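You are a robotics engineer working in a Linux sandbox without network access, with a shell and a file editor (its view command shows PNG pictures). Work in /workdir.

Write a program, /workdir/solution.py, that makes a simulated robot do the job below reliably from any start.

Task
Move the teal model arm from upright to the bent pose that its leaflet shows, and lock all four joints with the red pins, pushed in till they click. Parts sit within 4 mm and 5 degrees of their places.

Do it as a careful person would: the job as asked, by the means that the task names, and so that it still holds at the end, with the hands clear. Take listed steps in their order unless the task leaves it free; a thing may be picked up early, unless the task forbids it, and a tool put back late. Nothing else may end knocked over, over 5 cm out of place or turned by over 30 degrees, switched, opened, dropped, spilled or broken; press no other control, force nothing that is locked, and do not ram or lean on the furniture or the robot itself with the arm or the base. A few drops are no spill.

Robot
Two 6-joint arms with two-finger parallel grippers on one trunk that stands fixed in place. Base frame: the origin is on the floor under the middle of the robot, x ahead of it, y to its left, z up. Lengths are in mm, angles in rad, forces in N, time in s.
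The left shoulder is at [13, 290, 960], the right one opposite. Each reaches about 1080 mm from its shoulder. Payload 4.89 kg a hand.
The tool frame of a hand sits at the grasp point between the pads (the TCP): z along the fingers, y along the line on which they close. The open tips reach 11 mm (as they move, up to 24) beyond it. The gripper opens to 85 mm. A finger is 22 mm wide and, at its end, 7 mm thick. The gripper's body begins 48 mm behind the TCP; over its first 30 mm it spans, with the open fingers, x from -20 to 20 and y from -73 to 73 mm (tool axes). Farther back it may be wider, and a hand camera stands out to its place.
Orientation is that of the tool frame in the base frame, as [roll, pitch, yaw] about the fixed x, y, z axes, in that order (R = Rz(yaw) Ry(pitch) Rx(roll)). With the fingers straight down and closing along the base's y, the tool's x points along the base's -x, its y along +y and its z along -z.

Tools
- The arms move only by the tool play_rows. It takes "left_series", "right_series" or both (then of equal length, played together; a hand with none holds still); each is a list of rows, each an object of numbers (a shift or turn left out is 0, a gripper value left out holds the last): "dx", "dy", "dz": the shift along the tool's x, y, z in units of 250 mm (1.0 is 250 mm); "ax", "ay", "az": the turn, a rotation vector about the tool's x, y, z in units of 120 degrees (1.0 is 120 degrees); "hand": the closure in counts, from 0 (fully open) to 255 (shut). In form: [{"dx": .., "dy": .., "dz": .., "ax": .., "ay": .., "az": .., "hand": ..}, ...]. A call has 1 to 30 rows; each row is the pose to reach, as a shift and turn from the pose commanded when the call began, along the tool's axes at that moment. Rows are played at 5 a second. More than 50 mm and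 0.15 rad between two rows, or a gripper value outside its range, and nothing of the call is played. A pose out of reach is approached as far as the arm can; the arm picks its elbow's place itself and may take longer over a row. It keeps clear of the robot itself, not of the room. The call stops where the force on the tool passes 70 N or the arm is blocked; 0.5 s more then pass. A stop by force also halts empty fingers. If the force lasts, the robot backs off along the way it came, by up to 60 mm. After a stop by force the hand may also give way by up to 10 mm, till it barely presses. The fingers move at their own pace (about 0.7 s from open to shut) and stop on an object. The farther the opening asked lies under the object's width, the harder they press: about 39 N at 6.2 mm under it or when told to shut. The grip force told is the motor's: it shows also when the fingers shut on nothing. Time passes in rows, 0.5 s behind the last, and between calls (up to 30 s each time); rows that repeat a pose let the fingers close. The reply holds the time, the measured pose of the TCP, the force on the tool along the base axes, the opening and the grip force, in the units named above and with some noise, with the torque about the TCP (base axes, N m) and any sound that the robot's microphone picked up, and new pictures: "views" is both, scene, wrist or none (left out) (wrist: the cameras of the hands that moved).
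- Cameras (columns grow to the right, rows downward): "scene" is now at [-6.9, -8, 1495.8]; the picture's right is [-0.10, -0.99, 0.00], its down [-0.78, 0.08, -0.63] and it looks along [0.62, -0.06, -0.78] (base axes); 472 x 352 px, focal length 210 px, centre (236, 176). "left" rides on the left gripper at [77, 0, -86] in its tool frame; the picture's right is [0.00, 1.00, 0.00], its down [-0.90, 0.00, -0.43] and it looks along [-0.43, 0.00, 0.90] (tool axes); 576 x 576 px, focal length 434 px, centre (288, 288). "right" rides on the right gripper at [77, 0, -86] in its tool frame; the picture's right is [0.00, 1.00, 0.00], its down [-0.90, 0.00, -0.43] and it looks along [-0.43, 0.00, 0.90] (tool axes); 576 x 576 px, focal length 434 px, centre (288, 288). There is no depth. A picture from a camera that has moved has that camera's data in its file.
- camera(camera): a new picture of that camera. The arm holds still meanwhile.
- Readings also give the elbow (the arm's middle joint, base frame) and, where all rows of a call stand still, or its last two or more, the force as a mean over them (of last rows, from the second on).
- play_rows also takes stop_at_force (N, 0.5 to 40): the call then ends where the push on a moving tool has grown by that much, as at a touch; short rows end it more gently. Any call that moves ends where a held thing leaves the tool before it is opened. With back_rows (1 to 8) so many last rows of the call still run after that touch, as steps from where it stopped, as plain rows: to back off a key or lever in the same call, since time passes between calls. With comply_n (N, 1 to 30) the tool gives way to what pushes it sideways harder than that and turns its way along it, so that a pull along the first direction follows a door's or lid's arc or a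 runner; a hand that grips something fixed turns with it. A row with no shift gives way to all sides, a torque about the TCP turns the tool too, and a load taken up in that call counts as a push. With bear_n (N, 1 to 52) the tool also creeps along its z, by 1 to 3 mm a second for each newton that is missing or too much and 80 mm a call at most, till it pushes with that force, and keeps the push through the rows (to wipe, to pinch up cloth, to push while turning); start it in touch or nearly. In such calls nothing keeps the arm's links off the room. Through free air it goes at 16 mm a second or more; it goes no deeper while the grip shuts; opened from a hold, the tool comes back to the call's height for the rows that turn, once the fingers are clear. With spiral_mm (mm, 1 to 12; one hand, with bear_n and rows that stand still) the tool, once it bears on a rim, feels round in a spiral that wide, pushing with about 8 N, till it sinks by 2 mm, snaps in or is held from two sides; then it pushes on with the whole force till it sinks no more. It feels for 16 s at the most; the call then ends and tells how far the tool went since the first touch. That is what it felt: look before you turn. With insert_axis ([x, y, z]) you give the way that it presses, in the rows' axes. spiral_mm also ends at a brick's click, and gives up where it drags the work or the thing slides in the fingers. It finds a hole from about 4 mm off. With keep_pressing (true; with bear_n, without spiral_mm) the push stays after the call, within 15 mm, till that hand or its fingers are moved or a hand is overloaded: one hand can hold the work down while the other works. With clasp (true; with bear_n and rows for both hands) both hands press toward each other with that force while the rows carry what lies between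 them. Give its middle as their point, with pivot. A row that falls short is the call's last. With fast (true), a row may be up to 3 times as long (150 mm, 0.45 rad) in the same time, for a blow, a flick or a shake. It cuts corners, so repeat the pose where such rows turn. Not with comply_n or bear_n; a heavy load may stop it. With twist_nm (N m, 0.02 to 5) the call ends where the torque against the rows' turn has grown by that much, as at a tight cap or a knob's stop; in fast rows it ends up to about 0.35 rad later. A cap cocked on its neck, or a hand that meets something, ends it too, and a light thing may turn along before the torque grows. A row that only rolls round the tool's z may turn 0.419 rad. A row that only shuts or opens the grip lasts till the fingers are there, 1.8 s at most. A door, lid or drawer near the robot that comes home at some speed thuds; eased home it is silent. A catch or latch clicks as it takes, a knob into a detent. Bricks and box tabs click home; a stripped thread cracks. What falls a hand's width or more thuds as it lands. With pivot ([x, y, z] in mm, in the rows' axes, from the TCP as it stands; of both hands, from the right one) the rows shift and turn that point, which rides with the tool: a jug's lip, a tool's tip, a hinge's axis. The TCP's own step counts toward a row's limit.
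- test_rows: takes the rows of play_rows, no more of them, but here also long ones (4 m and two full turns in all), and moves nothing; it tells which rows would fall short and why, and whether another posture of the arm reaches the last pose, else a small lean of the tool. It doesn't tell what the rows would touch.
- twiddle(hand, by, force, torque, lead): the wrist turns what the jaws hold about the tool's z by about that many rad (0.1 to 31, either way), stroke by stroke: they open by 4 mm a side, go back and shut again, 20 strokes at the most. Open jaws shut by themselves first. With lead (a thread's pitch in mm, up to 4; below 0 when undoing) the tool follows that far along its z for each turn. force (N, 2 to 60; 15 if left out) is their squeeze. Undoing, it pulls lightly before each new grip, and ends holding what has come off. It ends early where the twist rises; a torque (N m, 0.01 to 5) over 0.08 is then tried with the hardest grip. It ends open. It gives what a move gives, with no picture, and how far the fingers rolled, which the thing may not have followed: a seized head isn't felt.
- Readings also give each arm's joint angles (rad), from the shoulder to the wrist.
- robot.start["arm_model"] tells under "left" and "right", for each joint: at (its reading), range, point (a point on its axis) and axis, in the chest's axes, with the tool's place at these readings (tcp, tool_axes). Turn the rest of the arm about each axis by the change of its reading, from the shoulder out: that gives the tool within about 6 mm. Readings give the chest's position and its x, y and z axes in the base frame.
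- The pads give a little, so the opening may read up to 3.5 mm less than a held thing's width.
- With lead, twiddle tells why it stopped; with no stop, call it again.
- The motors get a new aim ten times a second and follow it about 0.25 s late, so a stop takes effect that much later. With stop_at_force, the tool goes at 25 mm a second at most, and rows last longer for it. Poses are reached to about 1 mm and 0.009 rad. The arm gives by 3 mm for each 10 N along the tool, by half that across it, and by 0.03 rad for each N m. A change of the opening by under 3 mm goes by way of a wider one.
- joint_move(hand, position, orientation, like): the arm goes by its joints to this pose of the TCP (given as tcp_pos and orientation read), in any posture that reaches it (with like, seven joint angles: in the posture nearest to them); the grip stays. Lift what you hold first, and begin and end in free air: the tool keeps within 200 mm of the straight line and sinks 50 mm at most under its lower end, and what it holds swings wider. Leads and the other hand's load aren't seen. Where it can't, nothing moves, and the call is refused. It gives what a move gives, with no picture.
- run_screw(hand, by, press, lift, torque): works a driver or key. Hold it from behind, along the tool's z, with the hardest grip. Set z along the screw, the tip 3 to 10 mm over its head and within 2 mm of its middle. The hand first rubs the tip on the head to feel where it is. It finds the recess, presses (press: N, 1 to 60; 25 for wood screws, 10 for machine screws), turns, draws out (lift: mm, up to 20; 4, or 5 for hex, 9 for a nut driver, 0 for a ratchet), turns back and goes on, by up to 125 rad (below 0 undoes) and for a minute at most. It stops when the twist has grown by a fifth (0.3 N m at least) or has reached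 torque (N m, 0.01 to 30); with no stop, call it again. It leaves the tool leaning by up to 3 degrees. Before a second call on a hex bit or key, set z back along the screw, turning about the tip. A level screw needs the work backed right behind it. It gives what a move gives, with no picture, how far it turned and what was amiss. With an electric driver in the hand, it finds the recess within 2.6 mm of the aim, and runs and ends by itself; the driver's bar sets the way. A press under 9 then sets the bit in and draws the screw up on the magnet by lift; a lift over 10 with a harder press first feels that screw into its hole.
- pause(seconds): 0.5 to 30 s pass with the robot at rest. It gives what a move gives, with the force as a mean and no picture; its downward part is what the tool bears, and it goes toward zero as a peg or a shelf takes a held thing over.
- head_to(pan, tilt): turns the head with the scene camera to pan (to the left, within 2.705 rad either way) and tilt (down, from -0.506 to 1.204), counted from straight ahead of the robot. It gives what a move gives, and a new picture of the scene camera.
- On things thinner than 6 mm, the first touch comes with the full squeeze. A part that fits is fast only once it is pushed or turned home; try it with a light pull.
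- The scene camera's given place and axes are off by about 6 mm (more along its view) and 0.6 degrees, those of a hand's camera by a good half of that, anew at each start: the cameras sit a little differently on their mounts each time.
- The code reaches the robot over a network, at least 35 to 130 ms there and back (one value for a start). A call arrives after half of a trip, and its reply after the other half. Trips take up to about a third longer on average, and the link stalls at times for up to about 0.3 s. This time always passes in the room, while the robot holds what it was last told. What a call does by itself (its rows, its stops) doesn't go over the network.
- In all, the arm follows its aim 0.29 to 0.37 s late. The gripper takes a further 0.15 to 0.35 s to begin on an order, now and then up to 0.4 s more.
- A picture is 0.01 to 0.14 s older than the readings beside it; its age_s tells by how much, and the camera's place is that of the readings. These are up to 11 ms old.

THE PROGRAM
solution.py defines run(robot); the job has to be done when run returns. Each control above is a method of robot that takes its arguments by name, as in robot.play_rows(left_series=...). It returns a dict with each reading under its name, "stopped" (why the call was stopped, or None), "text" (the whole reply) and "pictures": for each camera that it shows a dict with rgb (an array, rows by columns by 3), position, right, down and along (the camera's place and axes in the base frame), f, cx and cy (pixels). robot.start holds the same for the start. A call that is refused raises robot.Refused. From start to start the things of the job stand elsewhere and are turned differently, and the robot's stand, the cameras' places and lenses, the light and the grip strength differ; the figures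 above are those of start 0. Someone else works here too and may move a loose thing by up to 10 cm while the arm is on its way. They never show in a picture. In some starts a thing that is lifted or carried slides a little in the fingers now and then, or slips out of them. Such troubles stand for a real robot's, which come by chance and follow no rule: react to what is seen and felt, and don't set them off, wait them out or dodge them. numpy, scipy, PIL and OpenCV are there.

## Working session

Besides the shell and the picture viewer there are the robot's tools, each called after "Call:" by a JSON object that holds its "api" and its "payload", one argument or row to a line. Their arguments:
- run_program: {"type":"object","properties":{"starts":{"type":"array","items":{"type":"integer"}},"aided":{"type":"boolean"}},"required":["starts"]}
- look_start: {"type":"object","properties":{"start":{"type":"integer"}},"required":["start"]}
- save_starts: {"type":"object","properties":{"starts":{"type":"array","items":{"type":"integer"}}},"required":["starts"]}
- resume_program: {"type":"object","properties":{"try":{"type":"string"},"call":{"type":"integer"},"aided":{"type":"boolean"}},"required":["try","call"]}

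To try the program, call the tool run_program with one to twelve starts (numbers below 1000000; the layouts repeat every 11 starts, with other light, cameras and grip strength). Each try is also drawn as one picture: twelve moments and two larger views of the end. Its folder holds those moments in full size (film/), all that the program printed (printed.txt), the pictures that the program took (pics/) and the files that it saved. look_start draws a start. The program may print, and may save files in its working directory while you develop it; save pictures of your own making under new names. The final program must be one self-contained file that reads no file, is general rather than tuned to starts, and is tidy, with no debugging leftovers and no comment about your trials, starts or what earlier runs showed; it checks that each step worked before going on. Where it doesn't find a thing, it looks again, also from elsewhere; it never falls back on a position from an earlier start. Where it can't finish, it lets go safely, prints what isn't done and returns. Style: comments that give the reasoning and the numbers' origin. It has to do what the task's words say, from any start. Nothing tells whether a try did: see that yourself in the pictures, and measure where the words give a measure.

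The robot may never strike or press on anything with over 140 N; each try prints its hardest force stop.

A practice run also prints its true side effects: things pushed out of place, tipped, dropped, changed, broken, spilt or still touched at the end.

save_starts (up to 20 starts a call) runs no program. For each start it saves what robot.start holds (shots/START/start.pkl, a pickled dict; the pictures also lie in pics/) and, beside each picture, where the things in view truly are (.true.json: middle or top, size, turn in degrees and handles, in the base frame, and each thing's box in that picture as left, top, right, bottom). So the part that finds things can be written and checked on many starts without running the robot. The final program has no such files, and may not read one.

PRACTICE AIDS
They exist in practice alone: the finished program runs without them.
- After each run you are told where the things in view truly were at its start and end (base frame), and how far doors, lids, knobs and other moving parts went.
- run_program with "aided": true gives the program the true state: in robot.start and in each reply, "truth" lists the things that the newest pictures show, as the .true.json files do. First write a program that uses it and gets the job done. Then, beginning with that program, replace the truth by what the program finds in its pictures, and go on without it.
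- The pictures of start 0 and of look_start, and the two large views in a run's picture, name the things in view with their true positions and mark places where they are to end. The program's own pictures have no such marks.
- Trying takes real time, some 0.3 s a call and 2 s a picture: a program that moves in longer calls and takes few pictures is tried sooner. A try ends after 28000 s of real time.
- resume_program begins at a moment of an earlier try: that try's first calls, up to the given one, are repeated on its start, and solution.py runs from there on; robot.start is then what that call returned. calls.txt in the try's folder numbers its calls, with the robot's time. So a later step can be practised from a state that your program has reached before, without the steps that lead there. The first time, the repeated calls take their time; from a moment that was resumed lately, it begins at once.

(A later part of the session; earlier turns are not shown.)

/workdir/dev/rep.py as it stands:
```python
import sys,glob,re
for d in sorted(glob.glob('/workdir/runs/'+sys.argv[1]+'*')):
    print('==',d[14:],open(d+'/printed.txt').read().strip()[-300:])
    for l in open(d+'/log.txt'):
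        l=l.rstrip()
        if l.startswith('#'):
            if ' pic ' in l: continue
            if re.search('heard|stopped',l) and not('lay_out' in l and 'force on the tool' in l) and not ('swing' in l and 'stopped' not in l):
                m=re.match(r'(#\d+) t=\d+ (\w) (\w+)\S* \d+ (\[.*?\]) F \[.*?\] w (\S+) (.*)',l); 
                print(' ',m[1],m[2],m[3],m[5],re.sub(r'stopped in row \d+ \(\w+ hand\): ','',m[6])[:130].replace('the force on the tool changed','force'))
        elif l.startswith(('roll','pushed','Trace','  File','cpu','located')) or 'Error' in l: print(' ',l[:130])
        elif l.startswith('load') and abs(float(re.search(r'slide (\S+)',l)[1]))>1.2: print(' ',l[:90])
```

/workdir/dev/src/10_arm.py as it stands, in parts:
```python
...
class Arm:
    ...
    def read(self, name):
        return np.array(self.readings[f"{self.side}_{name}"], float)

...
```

Call:
{"api": "run_program", "payload": {
  "starts": [5,6,7,8,9,10],
  "aided": true
}}

```text
start 5: the program ran to its end; ended at 523 s after 238 calls; force stops 0; side effects: none; picture: runs/015_start5/film.png
truly, at the start (base frame, mm): lock pin middle [654.0, -284.0, 729.0], turned 20.0 degrees; lock pin middle [757.0, -200.0, 729.0], turned 162.0 degrees; lock pin middle [518.0, -206.0, 729.0], turned -152.0 degrees; lock pin middle [596.0, -98.0, 729.0], turned -112.0 degrees; model arm hand middle [648.0, -12.0, 1010.0], turned to -0.0 degrees (shut -15.0, open 90.0); model arm forearm middle [656.0, -4.0, 952.0], turned to -0.0 degrees (shut -15.0, open 95.0); model arm upper link middle [664.0, 3.0, 869.0], turned to -0.0 degrees (shut -15.0, open 55.0); model arm turntable middle [664.0, 4.0, 779.0], turned to 45.0 degrees (shut -20.0, open 65.0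); pin holder middle [645.0, -170.0, 734.0], turned -90.0 degrees; backup battery middle [585.0, 275.0, 748.0], turned -87.0 degrees; fuse packet middle [490.0, 270.0, 748.0], turned -95.0 degrees; servo motor middle [397.0, 275.0, 749.0], turned -84.0 degrees; leaflet middle [879.0, -275.0, 853.0], turned -90.0 degrees; brown mailer right inner wall middle [446.0, 366.0, 741.0], turned to 0.0 degrees (shut 90.0, open 0.0); brown mailer right wall top middle [446.0, 400.0, 741.0], turned to 0.0 degrees (shut 90.0, open 0.0); brown mailer right back ear middle [534.0, 445.0, 741.0], turned to 0.0 degrees (shut 90.0, open 0.0)
truly, at the end (base frame, mm): lock pin middle [621.0, -36.0, 774.0], turned 109.0 degrees; lock pin middle [656.0, 9.0, 828.0], turned -90.0 degrees; lock pin middle [636.0, 121.0, 826.0], turned -90.0 degrees; lock pin middle [646.0, 67.0, 870.0], turned -90.0 degrees; model arm upper link middle [667.0, 30.0, 858.0], turned to 35.1 degrees (shut -15.0, open 55.0); model arm forearm middle [657.0, 99.0, 858.0], turned to 75.1 degrees (shut -15.0, open 95.0); model arm hand middle [646.0, 121.0, 816.0], turned to 69.9 degrees (shut -15.0, open 90.0); model arm turntable middle [668.0, -5.0, 779.0], turned to -0.2 degrees (shut -20.0, open 65.0); fuse packet middle [490.0, 270.0, 748.0], turned -95.0 degrees; backup battery middle [585.0, 275.0, 748.0], turned -87.0 degrees; pin holder middle [645.0, -170.0, 734.0], turned -90.0 degrees; brown mailer right inner wall middle [446.0, 366.0, 741.0], turned to 0.0 degrees (shut 90.0, open 0.0); brown mailer right wall top middle [446.0, 400.0, 741.0], turned to 0.0 degrees (shut 90.0, open 0.0); servo motor middle [397.0, 275.0, 749.0], turned -84.0 degrees; brown mailer right outer wall middle [446.0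, 435.0, 741.0], turned to -0.0 degrees (shut 90.0, open 0.0); brown mailer right back ear middle [534.0, 445.0, 741.0], turned to 0.0 degrees (shut 90.0, open 0.0)
truly, parts that move: model arm hand turns from -15 (shut) to 90 (open) degrees: -0 at the start, -0 to 70.3 on the way, 69.9 at the end; model arm forearm turns from -15 (shut) to 95 (open) degrees: -0 at the start, -0 to 75.3 on the way, 75.1 at the end; model arm upper link turns from -15 (shut) to 55 (open) degrees: -0 at the start, -0.1 to 35.3 on the way, 35.1 at the end; model arm turntable turns from -20 (shut) to 65 (open) degrees: 45 at the start, -1.2 to 45.3 on the way, -0.2 at the end; brown mailer right inner wall turns from 90 (shut) to 0 (open) degrees: 0 at the start, 0 to 0 on the way, 0 at the end; brown mailer right wall top turns from 90 (shut) to 0 (open) degrees: 0 at the start, 0 to 0 on the way, 0 at the end; brown mailer right back ear turns from 90 (shut) to 0 (open) degrees: 0 at the start, 0 to 0 on the way, 0 at the end; brown mailer right outer wall turns from 90 (shut) to 0 (open) degrees: -0 at the start, -0 to -0 on the way, -0 at the end
Done: the model arm is bent and its four pins are home.

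start 6: the program ran to its end; ended at 609 s after 253 calls; force stops 0; side effects: none; picture: runs/015_start6/film.png
truly, at the start (base frame, mm): lock pin middle [664.0, -129.0, 729.0], turned 116.0 degrees; lock pin middle [636.0, -276.0, 729.0], turned 40.0 degrees; lock pin middle [568.0, -242.0, 729.0], turned -132.0 degrees; lock pin middle [719.0, -136.0, 729.0], turned -113.0 degrees; model arm hand middle [648.0, -12.0, 1010.0], turned to -0.0 degrees (shut -15.0, open 90.0); model arm forearm middle [656.0, -4.0, 952.0], turned to -0.0 degrees (shut -15.0, open 95.0); model arm upper link middle [664.0, 3.0, 869.0], turned to -0.0 degrees (shut -15.0, open 55.0); model arm turntable middle [664.0, 4.0, 779.0], turned to 45.0 degrees (shut -20.0, open 65.0); pin holder middle [645.0, -170.0, 734.0], turned -90.0 degrees; backup battery middle [585.0, 275.0, 748.0], turned -87.0 degrees; fuse packet middle [490.0, 270.0, 748.0], turned -95.0 degrees; leaflet middle [875.0, -291.0, 853.0], turned -91.0 degrees; servo motor middle [397.0, 275.0, 749.0], turned -84.0 degrees
truly, at the end (base frame, mm): lock pin middle [646.0, 67.0, 870.0], turned -90.0 degrees; lock pin middle [621.0, -36.0, 774.0], turned 71.0 degrees; lock pin middle [656.0, 9.0, 828.0], turned -90.0 degrees; lock pin middle [637.0, 121.0, 826.0], turned -90.0 degrees; model arm upper link middle [667.0, 30.0, 858.0], turned to 35.2 degrees (shut -15.0, open 55.0); model arm forearm middle [658.0, 99.0, 858.0], turned to 75.1 degrees (shut -15.0, open 95.0); model arm hand middle [646.0, 121.0, 815.0], turned to 69.8 degrees (shut -15.0, open 90.0); model arm turntable middle [668.0, -5.0, 779.0], turned to -0.3 degrees (shut -20.0, open 65.0); fuse packet middle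 [490.0, 270.0, 748.0], turned -95.0 degrees; backup battery middle [585.0, 275.0, 748.0], turned -87.0 degrees; pin holder middle [645.0, -170.0, 734.0], turned -90.0 degrees; brown mailer right inner wall middle [446.0, 366.0, 741.0], turned to 0.0 degrees (shut 90.0, open 0.0); brown mailer right wall top middle [446.0, 400.0, 741.0], turned to 0.0 degrees (shut 90.0, open 0.0); servo motor middle [397.0, 275.0, 749.0], turned -84.0 degrees; brown mailer right outer wall middle [446.0, 435.0, 741.0], turned to -0.0 degrees (shut 90.0, open 0.0); brown mailer right back ear middle [534.0, 445.0, 741.0], turned to 0.0 degrees (shut 90.0, open 0.0)
truly, parts that move: model arm hand turns from -15 (shut) to 90 (open) degrees: -0 at the start, -0 to 70.5 on the way, 69.8 at the end; model arm forearm turns from -15 (shut) to 95 (open) degrees: -0 at the start, -0 to 75.4 on the way, 75.1 at the end; model arm upper link turns from -15 (shut) to 55 (open) degrees: -0 at the start, -0 to 35.2 on the way, 35.2 at the end; model arm turntable turns from -20 (shut) to 65 (open) degrees: 45 at the start, -1.5 to 45.1 on the way, -0.3 at the end; brown mailer right inner wall turns from 90 (shut) to 0 (open) degrees: 0 at the start, 0 to 0 on the way, 0 at the end; brown mailer right wall top turns from 90 (shut) to 0 (open) degrees: 0 at the start, 0 to 0 on the way, 0 at the end; brown mailer right outer wall turns from 90 (shut) to 0 (open) degrees: -0 at the start, -0 to -0 on the way, -0 at the end; brown mailer right back ear turns from 90 (shut) to 0 (open) degrees: 0 at the start, 0 to 0 on the way, 0 at the end
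Done: the model arm is bent and its four pins are home.

start 7: the program ran to its end; ended at 544 s after 242 calls; force stops 0; side effects: none; picture: runs/015_start7/film.png
truly, at the start (base frame, mm): lock pin middle [638.0, -74.0, 737.0], turned -127.0 degrees; lock pin middle [511.0, -203.0, 729.0], turned -163.0 degrees; lock pin middle [725.0, -258.0, 729.0], turned 128.0 degrees; lock pin middle [649.0, -221.0, 729.0], turned 150.0 degrees; model arm hand middle [648.0, -12.0, 1010.0], turned to -0.0 degrees (shut -15.0, open 90.0); model arm forearm middle [656.0, -4.0, 952.0], turned to -0.0 degrees (shut -15.0, open 95.0); model arm upper link middle [664.0, 3.0, 869.0], turned to -0.0 degrees (shut -15.0, open 55.0); model arm turntable middle [664.0, 4.0, 779.0], turned to 45.0 degrees (shut -20.0, open 65.0); backup battery middle [585.0, 275.0, 748.0], turned -87.0 degrees; fuse packet middle [490.0, 270.0, 748.0], turned -95.0 degrees; servo motor middle [397.0, 275.0, 749.0], turned -84.0 degrees; pin holder middle [645.0, -170.0, 734.0], turned -90.0 degrees; brown mailer right inner wall middle [446.0, 366.0, 741.0], turned to 0.0 degrees (shut 90.0, open 0.0); leaflet middle [877.0, -268.0, 853.0], turned -89.0 degrees; brown mailer right wall top middle [446.0, 400.0, 741.0], turned to 0.0 degrees (shut 90.0, open 0.0)
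truly, at the end (base frame, mm): lock pin middle [637.0, 121.0, 826.0], turned -90.0 degrees; lock pin middle [621.0, -36.0, 774.0], turned 113.0 degrees; lock pin middle [656.0, 9.0, 828.0], turned -90.0 degrees; lock pin middle [646.0, 67.0, 870.0], turned -90.0 degrees; model arm upper link middle [667.0, 30.0, 858.0], turned to 35.3 degrees (shut -15.0, open 55.0); model arm forearm middle [657.0, 100.0, 858.0], turned to 75.2 degrees (shut -15.0, open 95.0); model arm hand middle [646.0, 121.0, 815.0], turned to 69.8 degrees (shut -15.0, open 90.0); model arm turntable middle [668.0, -5.0, 779.0], turned to -0.2 degrees (shut -20.0, open 65.0); fuse packet middle [490.0, 270.0, 748.0], turned -95.0 degrees; backup battery middle [585.0, 275.0, 748.0], turned -87.0 degrees; pin holder middle [645.0, -170.0, 734.0], turned -90.0 degrees; brown mailer right inner wall middle [446.0, 366.0, 741.0], turned to 0.0 degrees (shut 90.0, open 0.0); brown mailer right wall top middle [446.0, 400.0, 741.0], turned to 0.0 degrees (shut 90.0, open 0.0); servo motor middle [397.0, 275.0, 749.0], turned -84.0 degrees; brown mailer right outer wall middle [446.0, 435.0, 741.0], turned to -0.0 degrees (shut 90.0, open 0.0); brown mailer right back ear middle [534.0, 445.0, 741.0], turned to 0.0 degrees (shut 90.0, open 0.0)
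truly, parts that move: model arm hand turns from -15 (shut) to 90 (open) degrees: -0 at the start, -0 to 70.3 on the way, 69.8 at the end; model arm forearm turns from -15 (shut) to 95 (open) degrees: -0 at the start, -0 to 75.5 on the way, 75.2 at the end; model arm upper link turns from -15 (shut) to 55 (open) degrees: -0 at the start, -0.1 to 35.3 on the way, 35.3 at the end; model arm turntable turns from -20 (shut) to 65 (open) degrees: 45 at the start, -1.9 to 45.1 on the way, -0.2 at the end; brown mailer right inner wall turns from 90 (shut) to 0 (open) degrees: 0 at the start, 0 to 0 on the way, 0 at the end; brown mailer right wall top turns from 90 (shut) to 0 (open) degrees: 0 at the start, 0 to 0 on the way, 0 at the end; brown mailer right outer wall turns from 90 (shut) to 0 (open) degrees: -0 at the start, -0 to -0 on the way, -0 at the end; brown mailer right back ear turns from 90 (shut) to 0 (open) degrees: 0 at the start, 0 to 0 on the way, 0 at the end
Done: the model arm is bent and its four pins are home.

start 8: the program ran to its end; ended at 566 s after 247 calls; force stops 0; side effects: none; picture: runs/015_start8/film.png
truly, at the start (base frame, mm): lock pin middle [729.0, -251.0, 729.0], turned -148.0 degrees; lock pin middle [638.0, -88.0, 730.0], turned 28.0 degrees; lock pin middle [608.0, -296.0, 729.0], turned -88.0 degrees; lock pin middle [676.0, -115.0, 729.0], turned 51.0 degrees; model arm hand middle [648.0, -12.0, 1010.0], turned to -0.0 degrees (shut -15.0, open 90.0); model arm forearm middle [656.0, -4.0, 952.0], turned to -0.0 degrees (shut -15.0, open 95.0); model arm upper link middle [664.0, 3.0, 869.0], turned to -0.0 degrees (shut -15.0, open 55.0); model arm turntable middle [664.0, 4.0, 779.0],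 turned to 45.0 degrees (shut -20.0, open 65.0); backup battery middle [585.0, 275.0, 748.0], turned -87.0 degrees; fuse packet middle [490.0, 270.0, 748.0], turned -95.0 degrees; servo motor middle [397.0, 275.0, 749.0], turned -84.0 degrees; pin holder middle [645.0, -170.0, 734.0], turned -90.0 degrees; brown mailer right inner wall middle [446.0, 366.0, 741.0], turned to 0.0 degrees (shut 90.0, open 0.0); leaflet middle [873.0, -287.0, 853.0], turned -92.0 degrees; brown mailer right wall top middle [446.0, 400.0, 741.0], turned to 0.0 degrees (shut 90.0, open 0.0)
truly, at the end (base frame, mm): lock pin middle [621.0, -36.0, 774.0], turned 49.0 degrees; lock pin middle [646.0, 67.0, 870.0], turned -90.0 degrees; lock pin middle [656.0, 9.0, 828.0], turned -90.0 degrees; lock pin middle [637.0, 122.0, 826.0], turned -91.0 degrees; model arm upper link middle [667.0, 30.0, 858.0], turned to 35.3 degrees (shut -15.0, open 55.0); model arm forearm middle [657.0, 100.0, 858.0], turned to 75.0 degrees (shut -15.0, open 95.0); model arm hand middle [646.0, 122.0, 815.0], turned to 69.6 degrees (shut -15.0, open 90.0); model arm turntable middle [668.0, -5.0, 779.0], turned to -0.3 degrees (shut -20.0, open 65.0); fuse packet middle [490.0, 270.0, 748.0], turned -95.0 degrees; backup battery middle [585.0, 275.0, 748.0], turned -87.0 degrees; pin holder middle [645.0, -170.0, 734.0], turned -90.0 degrees; brown mailer right inner wall middle [446.0, 366.0, 741.0], turned to 0.0 degrees (shut 90.0, open 0.0); brown mailer right wall top middle [446.0, 400.0, 741.0], turned to 0.0 degrees (shut 90.0, open 0.0); servo motor middle [397.0, 275.0, 749.0], turned -84.0 degrees; brown mailer right outer wall middle [446.0, 435.0, 741.0], turned to -0.0 degrees (shut 90.0, open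 0.0); brown mailer right back ear middle [534.0, 445.0, 741.0], turned to 0.0 degrees (shut 90.0, open 0.0)
truly, parts that move: model arm hand turns from -15 (shut) to 90 (open) degrees: -0 at the start, -0 to 70.3 on the way, 69.6 at the end; model arm forearm turns from -15 (shut) to 95 (open) degrees: -0 at the start, -0 to 75.4 on the way, 75 at the end; model arm upper link turns from -15 (shut) to 55 (open) degrees: -0 at the start, -0 to 35.4 on the way, 35.3 at the end; model arm turntable turns from -20 (shut) to 65 (open) degrees: 45 at the start, -1.6 to 45.1 on the way, -0.3 at the end; brown mailer right inner wall turns from 90 (shut) to 0 (open) degrees: 0 at the start, 0 to 0 on the way, 0 at the end; brown mailer right wall top turns from 90 (shut) to 0 (open) degrees: 0 at the start, 0 to 0 on the way, 0 at the end; brown mailer right back ear turns from 90 (shut) to 0 (open) degrees: 0 at the start, 0 to 0 on the way, 0 at the end; brown mailer right outer wall turns from 90 (shut) to 0 (open) degrees: -0 at the start, -0 to -0 on the way, -0 at the end
Done: the model arm is bent and its four pins are home.

start 9: the program ran to its end; ended at 519 s after 244 calls; force stops 0; side effects: none; picture: runs/015_start9/film.png
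truly, at the start (base frame, mm): lock pin middle [509.0, -159.0, 729.0], turned -59.0 degrees; lock pin middle [716.0, -114.0, 729.0], turned -161.0 degrees; lock pin middle [537.0, -218.0, 752.0], turned 69.0 degrees; lock pin middle [728.0, -248.0, 729.0], turned 122.0 degrees; model arm forearm middle [656.0, -4.0, 952.0], turned to -0.0 degrees (shut -15.0, open 95.0); model arm hand middle [648.0, -12.0, 1010.0], turned to -0.0 degrees (shut -15.0, open 90.0); model arm upper link middle [664.0, 3.0, 869.0], turned to -0.0 degrees (shut -15.0, open 55.0); model arm turntable middle [664.0, 4.0, 779.0], turned to 45.0 degrees (shut -20.0, open 65.0); backup battery middle [585.0, 275.0, 748.0], turned -87.0 degrees; fuse packet middle [490.0, 270.0, 748.0], turned -95.0 degrees; servo motor middle [397.0, 275.0, 749.0], turned -84.0 degrees; pin holder middle [610.0, -180.0, 734.0], turned -83.0 degrees; brown mailer right inner wall middle [446.0, 366.0, 741.0], turned to 0.0 degrees (shut 90.0, open 0.0); brown mailer right wall top middle [446.0, 400.0, 741.0], turned to 0.0 degrees (shut 90.0, open 0.0); brown mailer right back ear middle [534.0, 445.0, 741.0], turned to 0.0 degrees (shut 90.0, open 0.0); brown mailer right outer wall middle [446.0, 435.0, 741.0], turned to -0.0 degrees (shut 90.0, open 0.0)
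truly, at the end (base frame, mm): lock pin middle [646.0, 67.0, 870.0], turned -90.0 degrees; lock pin middle [656.0, 9.0, 828.0], turned -90.0 degrees; lock pin middle [636.0, 121.0, 825.0], turned -89.0 degrees; lock pin middle [621.0, -36.0, 774.0], turned 65.0 degrees; model arm upper link middle [667.0, 30.0, 858.0], turned to 35.2 degrees (shut -15.0, open 55.0); model arm forearm middle [657.0, 99.0, 858.0], turned to 75.4 degrees (shut -15.0, open 95.0); model arm hand middle [646.0, 121.0, 815.0], turned to 70.1 degrees (shut -15.0, open 90.0); model arm turntable middle [668.0, -5.0, 779.0], turned to -0.2 degrees (shut -20.0, open 65.0); fuse packet middle [490.0, 270.0, 748.0], turned -95.0 degrees; backup battery middle [585.0, 275.0, 748.0], turned -87.0 degrees; pin holder middle [610.0, -180.0, 734.0], turned -84.0 degrees; brown mailer right inner wall middle [446.0, 366.0, 741.0], turned to 0.0 degrees (shut 90.0, open 0.0); brown mailer right wall top middle [446.0, 400.0, 741.0], turned to 0.0 degrees (shut 90.0, open 0.0); servo motor middle [397.0, 275.0, 749.0], turned -84.0 degrees; brown mailer right outer wall middle [446.0, 435.0, 741.0], turned to -0.0 degrees (shut 90.0, open 0.0); brown mailer right back ear middle [534.0, 445.0, 741.0], turned to 0.0 degrees (shut 90.0, open 0.0)
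truly, parts that move: model arm forearm turns from -15 (shut) to 95 (open) degrees: -0 at the start, -0 to 75.6 on the way, 75.4 at the end; model arm hand turns from -15 (shut) to 90 (open) degrees: -0 at the start, -0 to 70.2 on the way, 70.1 at the end; model arm upper link turns from -15 (shut) to 55 (open) degrees: -0 at the start, -0 to 35.3 on the way, 35.2 at the end; model arm turntable turns from -20 (shut) to 65 (open) degrees: 45 at the start, -1.5 to 45.2 on the way, -0.2 at the end; brown mailer right inner wall turns from 90 (shut) to 0 (open) degrees: 0 at the start, 0 to 0 on the way, 0 at the end; brown mailer right wall top turns from 90 (shut) to 0 (open) degrees: 0 at the start, 0 to 0 on the way, 0 at the end; brown mailer right back ear turns from 90 (shut) to 0 (open) degrees: 0 at the start, 0 to 0 on the way, 0 at the end; brown mailer right outer wall turns from 90 (shut) to 0 (open) degrees: -0 at the start, -0 to -0 on the way, -0 at the end
Done: the model arm is bent and its four pins are home.

start 10: the program ran to its end; ended at 551 s after 236 calls; force stops 0; side effects: none; picture: runs/015_start10/film.png
truly, at the start (base frame, mm): lock pin middle [550.0, -262.0, 729.0], turned -8.0 degrees; lock pin middle [529.0, -195.0, 729.0], turned 55.0 degrees; lock pin middle [654.0, -276.0, 729.0], turned -48.0 degrees; lock pin middle [751.0, -128.0, 729.0], turned -157.0 degrees; model arm hand middle [648.0, -12.0, 1010.0], turned to -0.0 degrees (shut -15.0, open 90.0); model arm forearm middle [656.0, -4.0, 952.0], turned to -0.0 degrees (shut -15.0, open 95.0); model arm upper link middle [664.0, 3.0, 869.0], turned to -0.0 degrees (shut -15.0, open 55.0); model arm turntable middle [664.0, 4.0, 779.0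], turned to 45.0 degrees (shut -20.0, open 65.0); pin holder middle [645.0, -170.0, 734.0], turned -90.0 degrees; backup battery middle [585.0, 275.0, 748.0], turned -87.0 degrees; fuse packet middle [490.0, 270.0, 748.0], turned -95.0 degrees; leaflet middle [879.0, -275.0, 853.0], turned -90.0 degrees; servo motor middle [397.0, 275.0, 749.0], turned -84.0 degrees
truly, at the end (base frame, mm): lock pin middle [646.0, 67.0, 870.0], turned -90.0 degrees; lock pin middle [637.0, 121.0, 826.0], turned -90.0 degrees; lock pin middle [656.0, 9.0, 828.0], turned 90.0 degrees; lock pin middle [621.0, -36.0, 774.0], turned 75.0 degrees; model arm upper link middle [667.0, 30.0, 858.0], turned to 35.1 degrees (shut -15.0, open 55.0); model arm forearm middle [657.0, 99.0, 858.0], turned to 75.2 degrees (shut -15.0, open 95.0); model arm hand middle [646.0, 121.0, 816.0], turned to 70.1 degrees (shut -15.0, open 90.0); model arm turntable middle [668.0, -5.0, 779.0], turned to -0.3 degrees (shut -20.0, open 65.0); fuse packet middle [490.0, 270.0, 748.0], turned -95.0 degrees; backup battery middle [585.0, 275.0, 748.0], turned -87.0 degrees; pin holder middle [645.0, -170.0, 734.0], turned -90.0 degrees; brown mailer right inner wall middle [446.0, 366.0, 741.0], turned to 0.0 degrees (shut 90.0, open 0.0); brown mailer right wall top middle [446.0, 400.0, 741.0], turned to 0.0 degrees (shut 90.0, open 0.0); servo motor middle [397.0, 275.0, 749.0], turned -84.0 degrees; brown mailer right outer wall middle [446.0, 435.0, 741.0], turned to -0.0 degrees (shut 90.0, open 0.0); brown mailer right back ear middle [534.0, 445.0, 741.0], turned to 0.0 degrees (shut 90.0, open 0.0)
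truly, parts that move: model arm hand turns from -15 (shut) to 90 (open) degrees: -0 at the start, -0 to 70.4 on the way, 70.1 at the end; model arm forearm turns from -15 (shut) to 95 (open) degrees: -0 at the start, -0 to 75.4 on the way, 75.2 at the end; model arm upper link turns from -15 (shut) to 55 (open) degrees: -0 at the start, -0.1 to 35.2 on the way, 35.1 at the end; model arm turntable turns from -20 (shut) to 65 (open) degrees: 45 at the start, -1.2 to 45.1 on the way, -0.3 at the end; brown mailer right inner wall turns from 90 (shut) to 0 (open) degrees: 0 at the start, 0 to 0 on the way, 0 at the end; brown mailer right wall top turns from 90 (shut) to 0 (open) degrees: 0 at the start, 0 to 0 on the way, 0 at the end; brown mailer right outer wall turns from 90 (shut) to 0 (open) degrees: -0 at the start, -0 to -0 on the way, -0 at the end; brown mailer right back ear turns from 90 (shut) to 0 (open) degrees: 0 at the start, 0 to 0 on the way, 0 at the end
Done: the model arm is bent and its four pins are home.
```

```bash
cd /workdir/dev; cp -r src /tmp/src_015; sed -i "s/ and not('lay_out' in l and 'force on the tool' in l)/ and not('lay_out' in l and 'force on the tool' in l) and not ('insert' in l and 'snap' in l)/; s/'cpu','located'/'cpu'/" rep.py; python rep.py 015; grep -c snap ../runs/015*/log.txt | tr '\n' ' '; echo; grep -h '^pick' ../runs/015*/log.txt | grep -v 'open 3[02] ' | cut -c1-170; grep -h '^bush' ../runs/015*/log.txt | awk '{print $2,$5,$6}' | tr '\n' ';'; cat > t11.py <<'EOF'
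import glob,numpy as np
np.set_printoptions(precision=2,suppress=True)
for f in sorted(glob.glob('/workdir/runs/015*/err.txt')):
    R=[l.split() for l in open(f)]; R=[r for r in R if r[1]=='r']; S=[]
    for r in R:
        if r[3]=='1': break
        S.append([float(x) for x in r[4:]])
    S=np.array(S); print(f[14:26],len(S),'err mean',S[:,3:].mean(0),'sd',S[:,3:].std(0))
print(*open(f).read().split('\n')[36:58],sep='\n')
EOF
python t11.py
```

```text
== 015_start10 Done: the model arm is bent and its four pins are home.
  load [-5.5, -0.0, 20.38] [0.64, 0.0, 0.77] slide 1.66 0.55 [0, 15, 0, 13, 54] [-0.23, 35.1
  cpu 87.13
== 015_start5 Done: the model arm is bent and its four pins are home.
  #232 r insert 18.1 force
  cpu 72.46
== 015_start6 Done: the model arm is bent and its four pins are home.
  roll [-0.42, 0.91, -0.0] 5 -20
  cpu 124.27
== 015_start7 Done: the model arm is bent and its four pins are home.
  #118 r insert 17.5 force
  cpu 85.12
== 015_start8 Done: the model arm is bent and its four pins are home.
  #185 r insert 17.7 force
  cpu 89.06
== 015_start9 Done: the model arm is bent and its four pins are home.
  cpu 66.59
../runs/015_start10/log.txt:4 ../runs/015_start5/log.txt:4 ../runs/015_start6/log.txt:4 ../runs/015_start7/log.txt:4 ../runs/015_start8/log.txt:4 ../runs/015_start9/log.txt:4 
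pick [746.67, -117.24, 730.04] [746.68, -117.12, 729.92] [0.4, -0.92, 0.0] 0.84 open 30.0 tool z [0.0, -0.0, -1.0]
pick [593.32, -246.72, 729.57] [593.18, -246.47, 729.53] [-0.49, 0.87, 0.0] 0.9 open 30.0 tool z [-0.0, 0.0, -1.0]
pick [549.04, -273.57, 729.48] [548.7, -273.28, 729.38] [0.15, 0.99, 0.0] 0.92 open 30.0 tool z [0.0, 0.0, -1.0]
pick [539.26, -201.6, 729.34] [539.47, -201.36, 729.37] [-0.83, 0.56, -0.0] 0.98 open 60.0 tool z [-0.0, 0.0, -1.0]
pick [658.09, -294.54, 729.58] [657.8, -294.62, 729.56] [-0.35, 0.94, 0.0] 0.89 open 30.0 tool z [-0.0, 0.0, -1.0]
pick [760.42, -188.25, 729.36] [760.4, -188.69, 729.31] [-0.31, -0.95, 0.0] 0.93 open 60.0 tool z [-0.0, -0.0, -1.0]
pick [584.41, -93.47, 729.18] [584.61, -93.28, 729.15] [0.93, -0.37, -0.0] 0.86 open 60.0 tool z [0.0, -0.0, -1.0]
pick [512.34, -195.3, 729.27] [512.39, -195.48, 729.22] [0.47, -0.88, 0.0] 0.82 open 30.0 tool z [0.0, -0.0, -1.0]
pick [643.55, -285.5, 729.46] [642.96, -285.05, 729.39] [-0.64, 0.77, 0.0] 0.89 open 30.0 tool z [-0.0, 0.0, -1.0]
pick [559.86, -233.83, 729.28] [559.68, -234.33, 729.23] [0.75, -0.66, 0.0] 0.88 open 30.0 tool z [0.0, -0.0, -1.0]
pick [670.22, -114.9, 729.36] [669.54, -115.22, 729.34] [-0.9, -0.44, 0.0] 0.9 open 23.0 tool z [-0.0, -0.0, -1.0]
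pick [708.04, -131.47, 729.32] [707.85, -132.25, 729.27] [0.93, -0.37, 0.0] 0.54 open 60.0 tool z [-0.0, 0.0, -1.0]
pick [507.43, -192.01, 729.37] [507.4, -192.15, 729.24] [0.29, -0.96, 0.0] 0.77 open 30.0 tool z [0.0, -0.0, -1.0]
pick [734.54, -250.65, 729.24] [734.19, -251.01, 729.19] [-0.78, -0.62, 0.0] 0.86 open 30.0 tool z [-0.0, -0.0, -1.0]
pick [654.91, -211.07, 729.17] [654.74, -211.2, 729.14] [-0.51, -0.86, -0.0] 0.66 open 18.0 tool z [-0.0, -0.0, -1.0]
pick [628.77, -67.23, 736.99] [628.21, -67.52, 736.99] [0.82, -0.57, -0.0] 0.42 open 11.0 tool z [0.14, 0.18, -0.97]
pick [722.98, -240.81, 729.49] [723.03, -240.67, 729.43] [0.54, -0.84, 0.0] 0.89 open 30.0 tool z [0.0, -0.0, -1.0]
pick [596.14, -296.37, 729.29] [596.27, -296.6, 729.14] [1.0, 0.02, -0.0] 1.01 open 30.0 tool z [0.0, 0.0, -1.0]
pick [644.42, -97.78, 729.2] [644.47, -97.82, 729.27] [-0.53, 0.85, 0.0] 0.83 open 30.0 tool z [-0.27, 0.42, -0.87]
pick [686.21, -121.0, 729.14] [686.58, -120.83, 729.1] [-0.76, 0.65, 0.0] 0.91 open 23.0 tool z [-0.0, 0.0, -1.0]
pick [737.55, -241.59, 729.49] [737.66, -241.72, 729.37] [-0.84, -0.54, 0.0] 0.84 open 30.0 tool z [-0.0, -0.0, -1.0]
pick [711.95, -102.46, 729.12] [711.69, -102.84, 729.11] [0.34, -0.94, 0.0] 0.87 open 30.0 tool z [0.0, -0.0, -1.0]
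pick [498.5, -165.84, 728.9] [498.37, -165.93, 728.8] [0.86, 0.51, 0.0] 0.88 open 60.0 tool z [0.0, 0.0, -1.0]
pick [537.06, -218.8, 763.17] [536.94, -218.25, 763.47] [-0.0, 0.03, -1.0] 0.97 open 30.0 tool z [0.32, 0.54, -0.78]
0 0.6] 0.85;1 0.13] 0.94;2 0.58] 0.96;3 0.49] 0.92;0 1.08] 0.99;1 0.06] 0.86;2 0.39] 0.95;3 0.38] 0.87;0 0.62] 0.87;1 -0.04] 0.91;2 0.55] 0.99;3 0.21] 0.88;0 0.93] 0.98;1 0.34] 0.86;2 0.73] 0.91;3 0.76] 0.88;0 0.29] 0.95;1 0.14] 0.89;2 0.64] 1.0;3 0.64] 0.92;0 0.75] 0.9;1 0.51] 0.85;2 0.86] 0.89;3 0.66] 0.76;0 0.66] 0.87;1 0.32] 0.94;2 0.52] 0.99;3 0.54] 0.93;0 1.39] 0.93;1 0.04] 0.9;2 0.32] 0.92;3 0.07] 0.85;0 0.46] 0.8;1 0.29] 0.86;2 0.64] 0.95;3 0.33] 0.9;0 0.81] 0.97;1 0.28] 0.81;2 0.97] 0.9;3 0.14] 0.83;0 0.73] 0.76;1 0.23] 0.94;2 1.04] 0.94;3 -0.05] 0.91;0 0.65] 0.94;1 0.31] 0.87;2 0.96] 0.91;3 0.48] 0.76;015_start10/ 21 err mean [-0.01 -0.29 -0.47] sd [0.32 0.47 0.28]
015_start5/e 21 err mean [0.35 0.24 0.14] sd [0.5  0.68 0.6 ]
015_start6/e 20 err mean [-0.09 -0.34 -0.34] sd [0.44 0.96 0.72]
015_start7/e 17 err mean [-0.39  0.12 -0.04] sd [0.92 0.87 0.74]
015_start8/e 22 err mean [-0.1   0.26  0.01] sd [0.45 0.31 0.55]
015_start9/e 20 err mean [0.25 0.16 0.2 ] sd [0.8  0.62 0.63]
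50 r lay_out 0 0.0 0.0 50.0 0.3 -0.1 -0.2
51 r travel 0 -48.88 -1.84 -17.52 -0.82 -0.46 0.22
53 r pick 0 6.49 -1.21 -6.87 -1.21 0.75 -0.61
54 r pick 0 15.72 -1.29 -12.04 -0.73 -1.06 0.23
55 r settle 0 -0.49 1.68 -0.81 -0.54 -1.14 0.14
56 r pick 0 14.32 -0.13 -12.19 -0.26 -0.11 -0.06
57 r settle 0 0.54 -1.01 -0.38 -0.2 -0.3 -0.58
58 r grip 0 0.0 0.0 0.0 -0.4 -0.2 -0.48
59 r pick 0 -0.05 0.1 50.0 -0.56 0.4 0.52
60 r travel 0 109.61 -19.81 56.9 0.34 0.3 -0.78
61 r insert 0 -0.88 -0.1 -23.84 -0.58 0.1 0.35
63 r settle 0 0.99 0.18 -8.19 -0.08 0.82 0.35
64 r settle 0 -0.49 -0.77 0.01 0.01 0.29 0.34
65 r insert 0 -0.11 0.5 -9.99 0.02 0.68 1.03
66 r insert 0 -0.11 -0.08 -19.75 -0.27 0.66 6.78
67 r grip 0 0.0 0.0 0.0 -0.27 0.66 6.78
68 r lock 0 -29.04 0.16 34.38 -0.43 -0.29 -1.8
70 r travel 0 -36.61 15.11 91.41 0.88 0.4 0.4
72 l travel 0 197.04 -271.28 -107.98 2.19 -0.04 1.4
73 l take_hold 0 -1.52 -25.85 -37.16 2.92 -0.18 0.46
74 l take_hold 0 -0.57 -14.22 -19.52 2.48 -0.67 1.38
75 l settle 0 0.42 0.53 -0.96 2.07 -1.1 1.24
```

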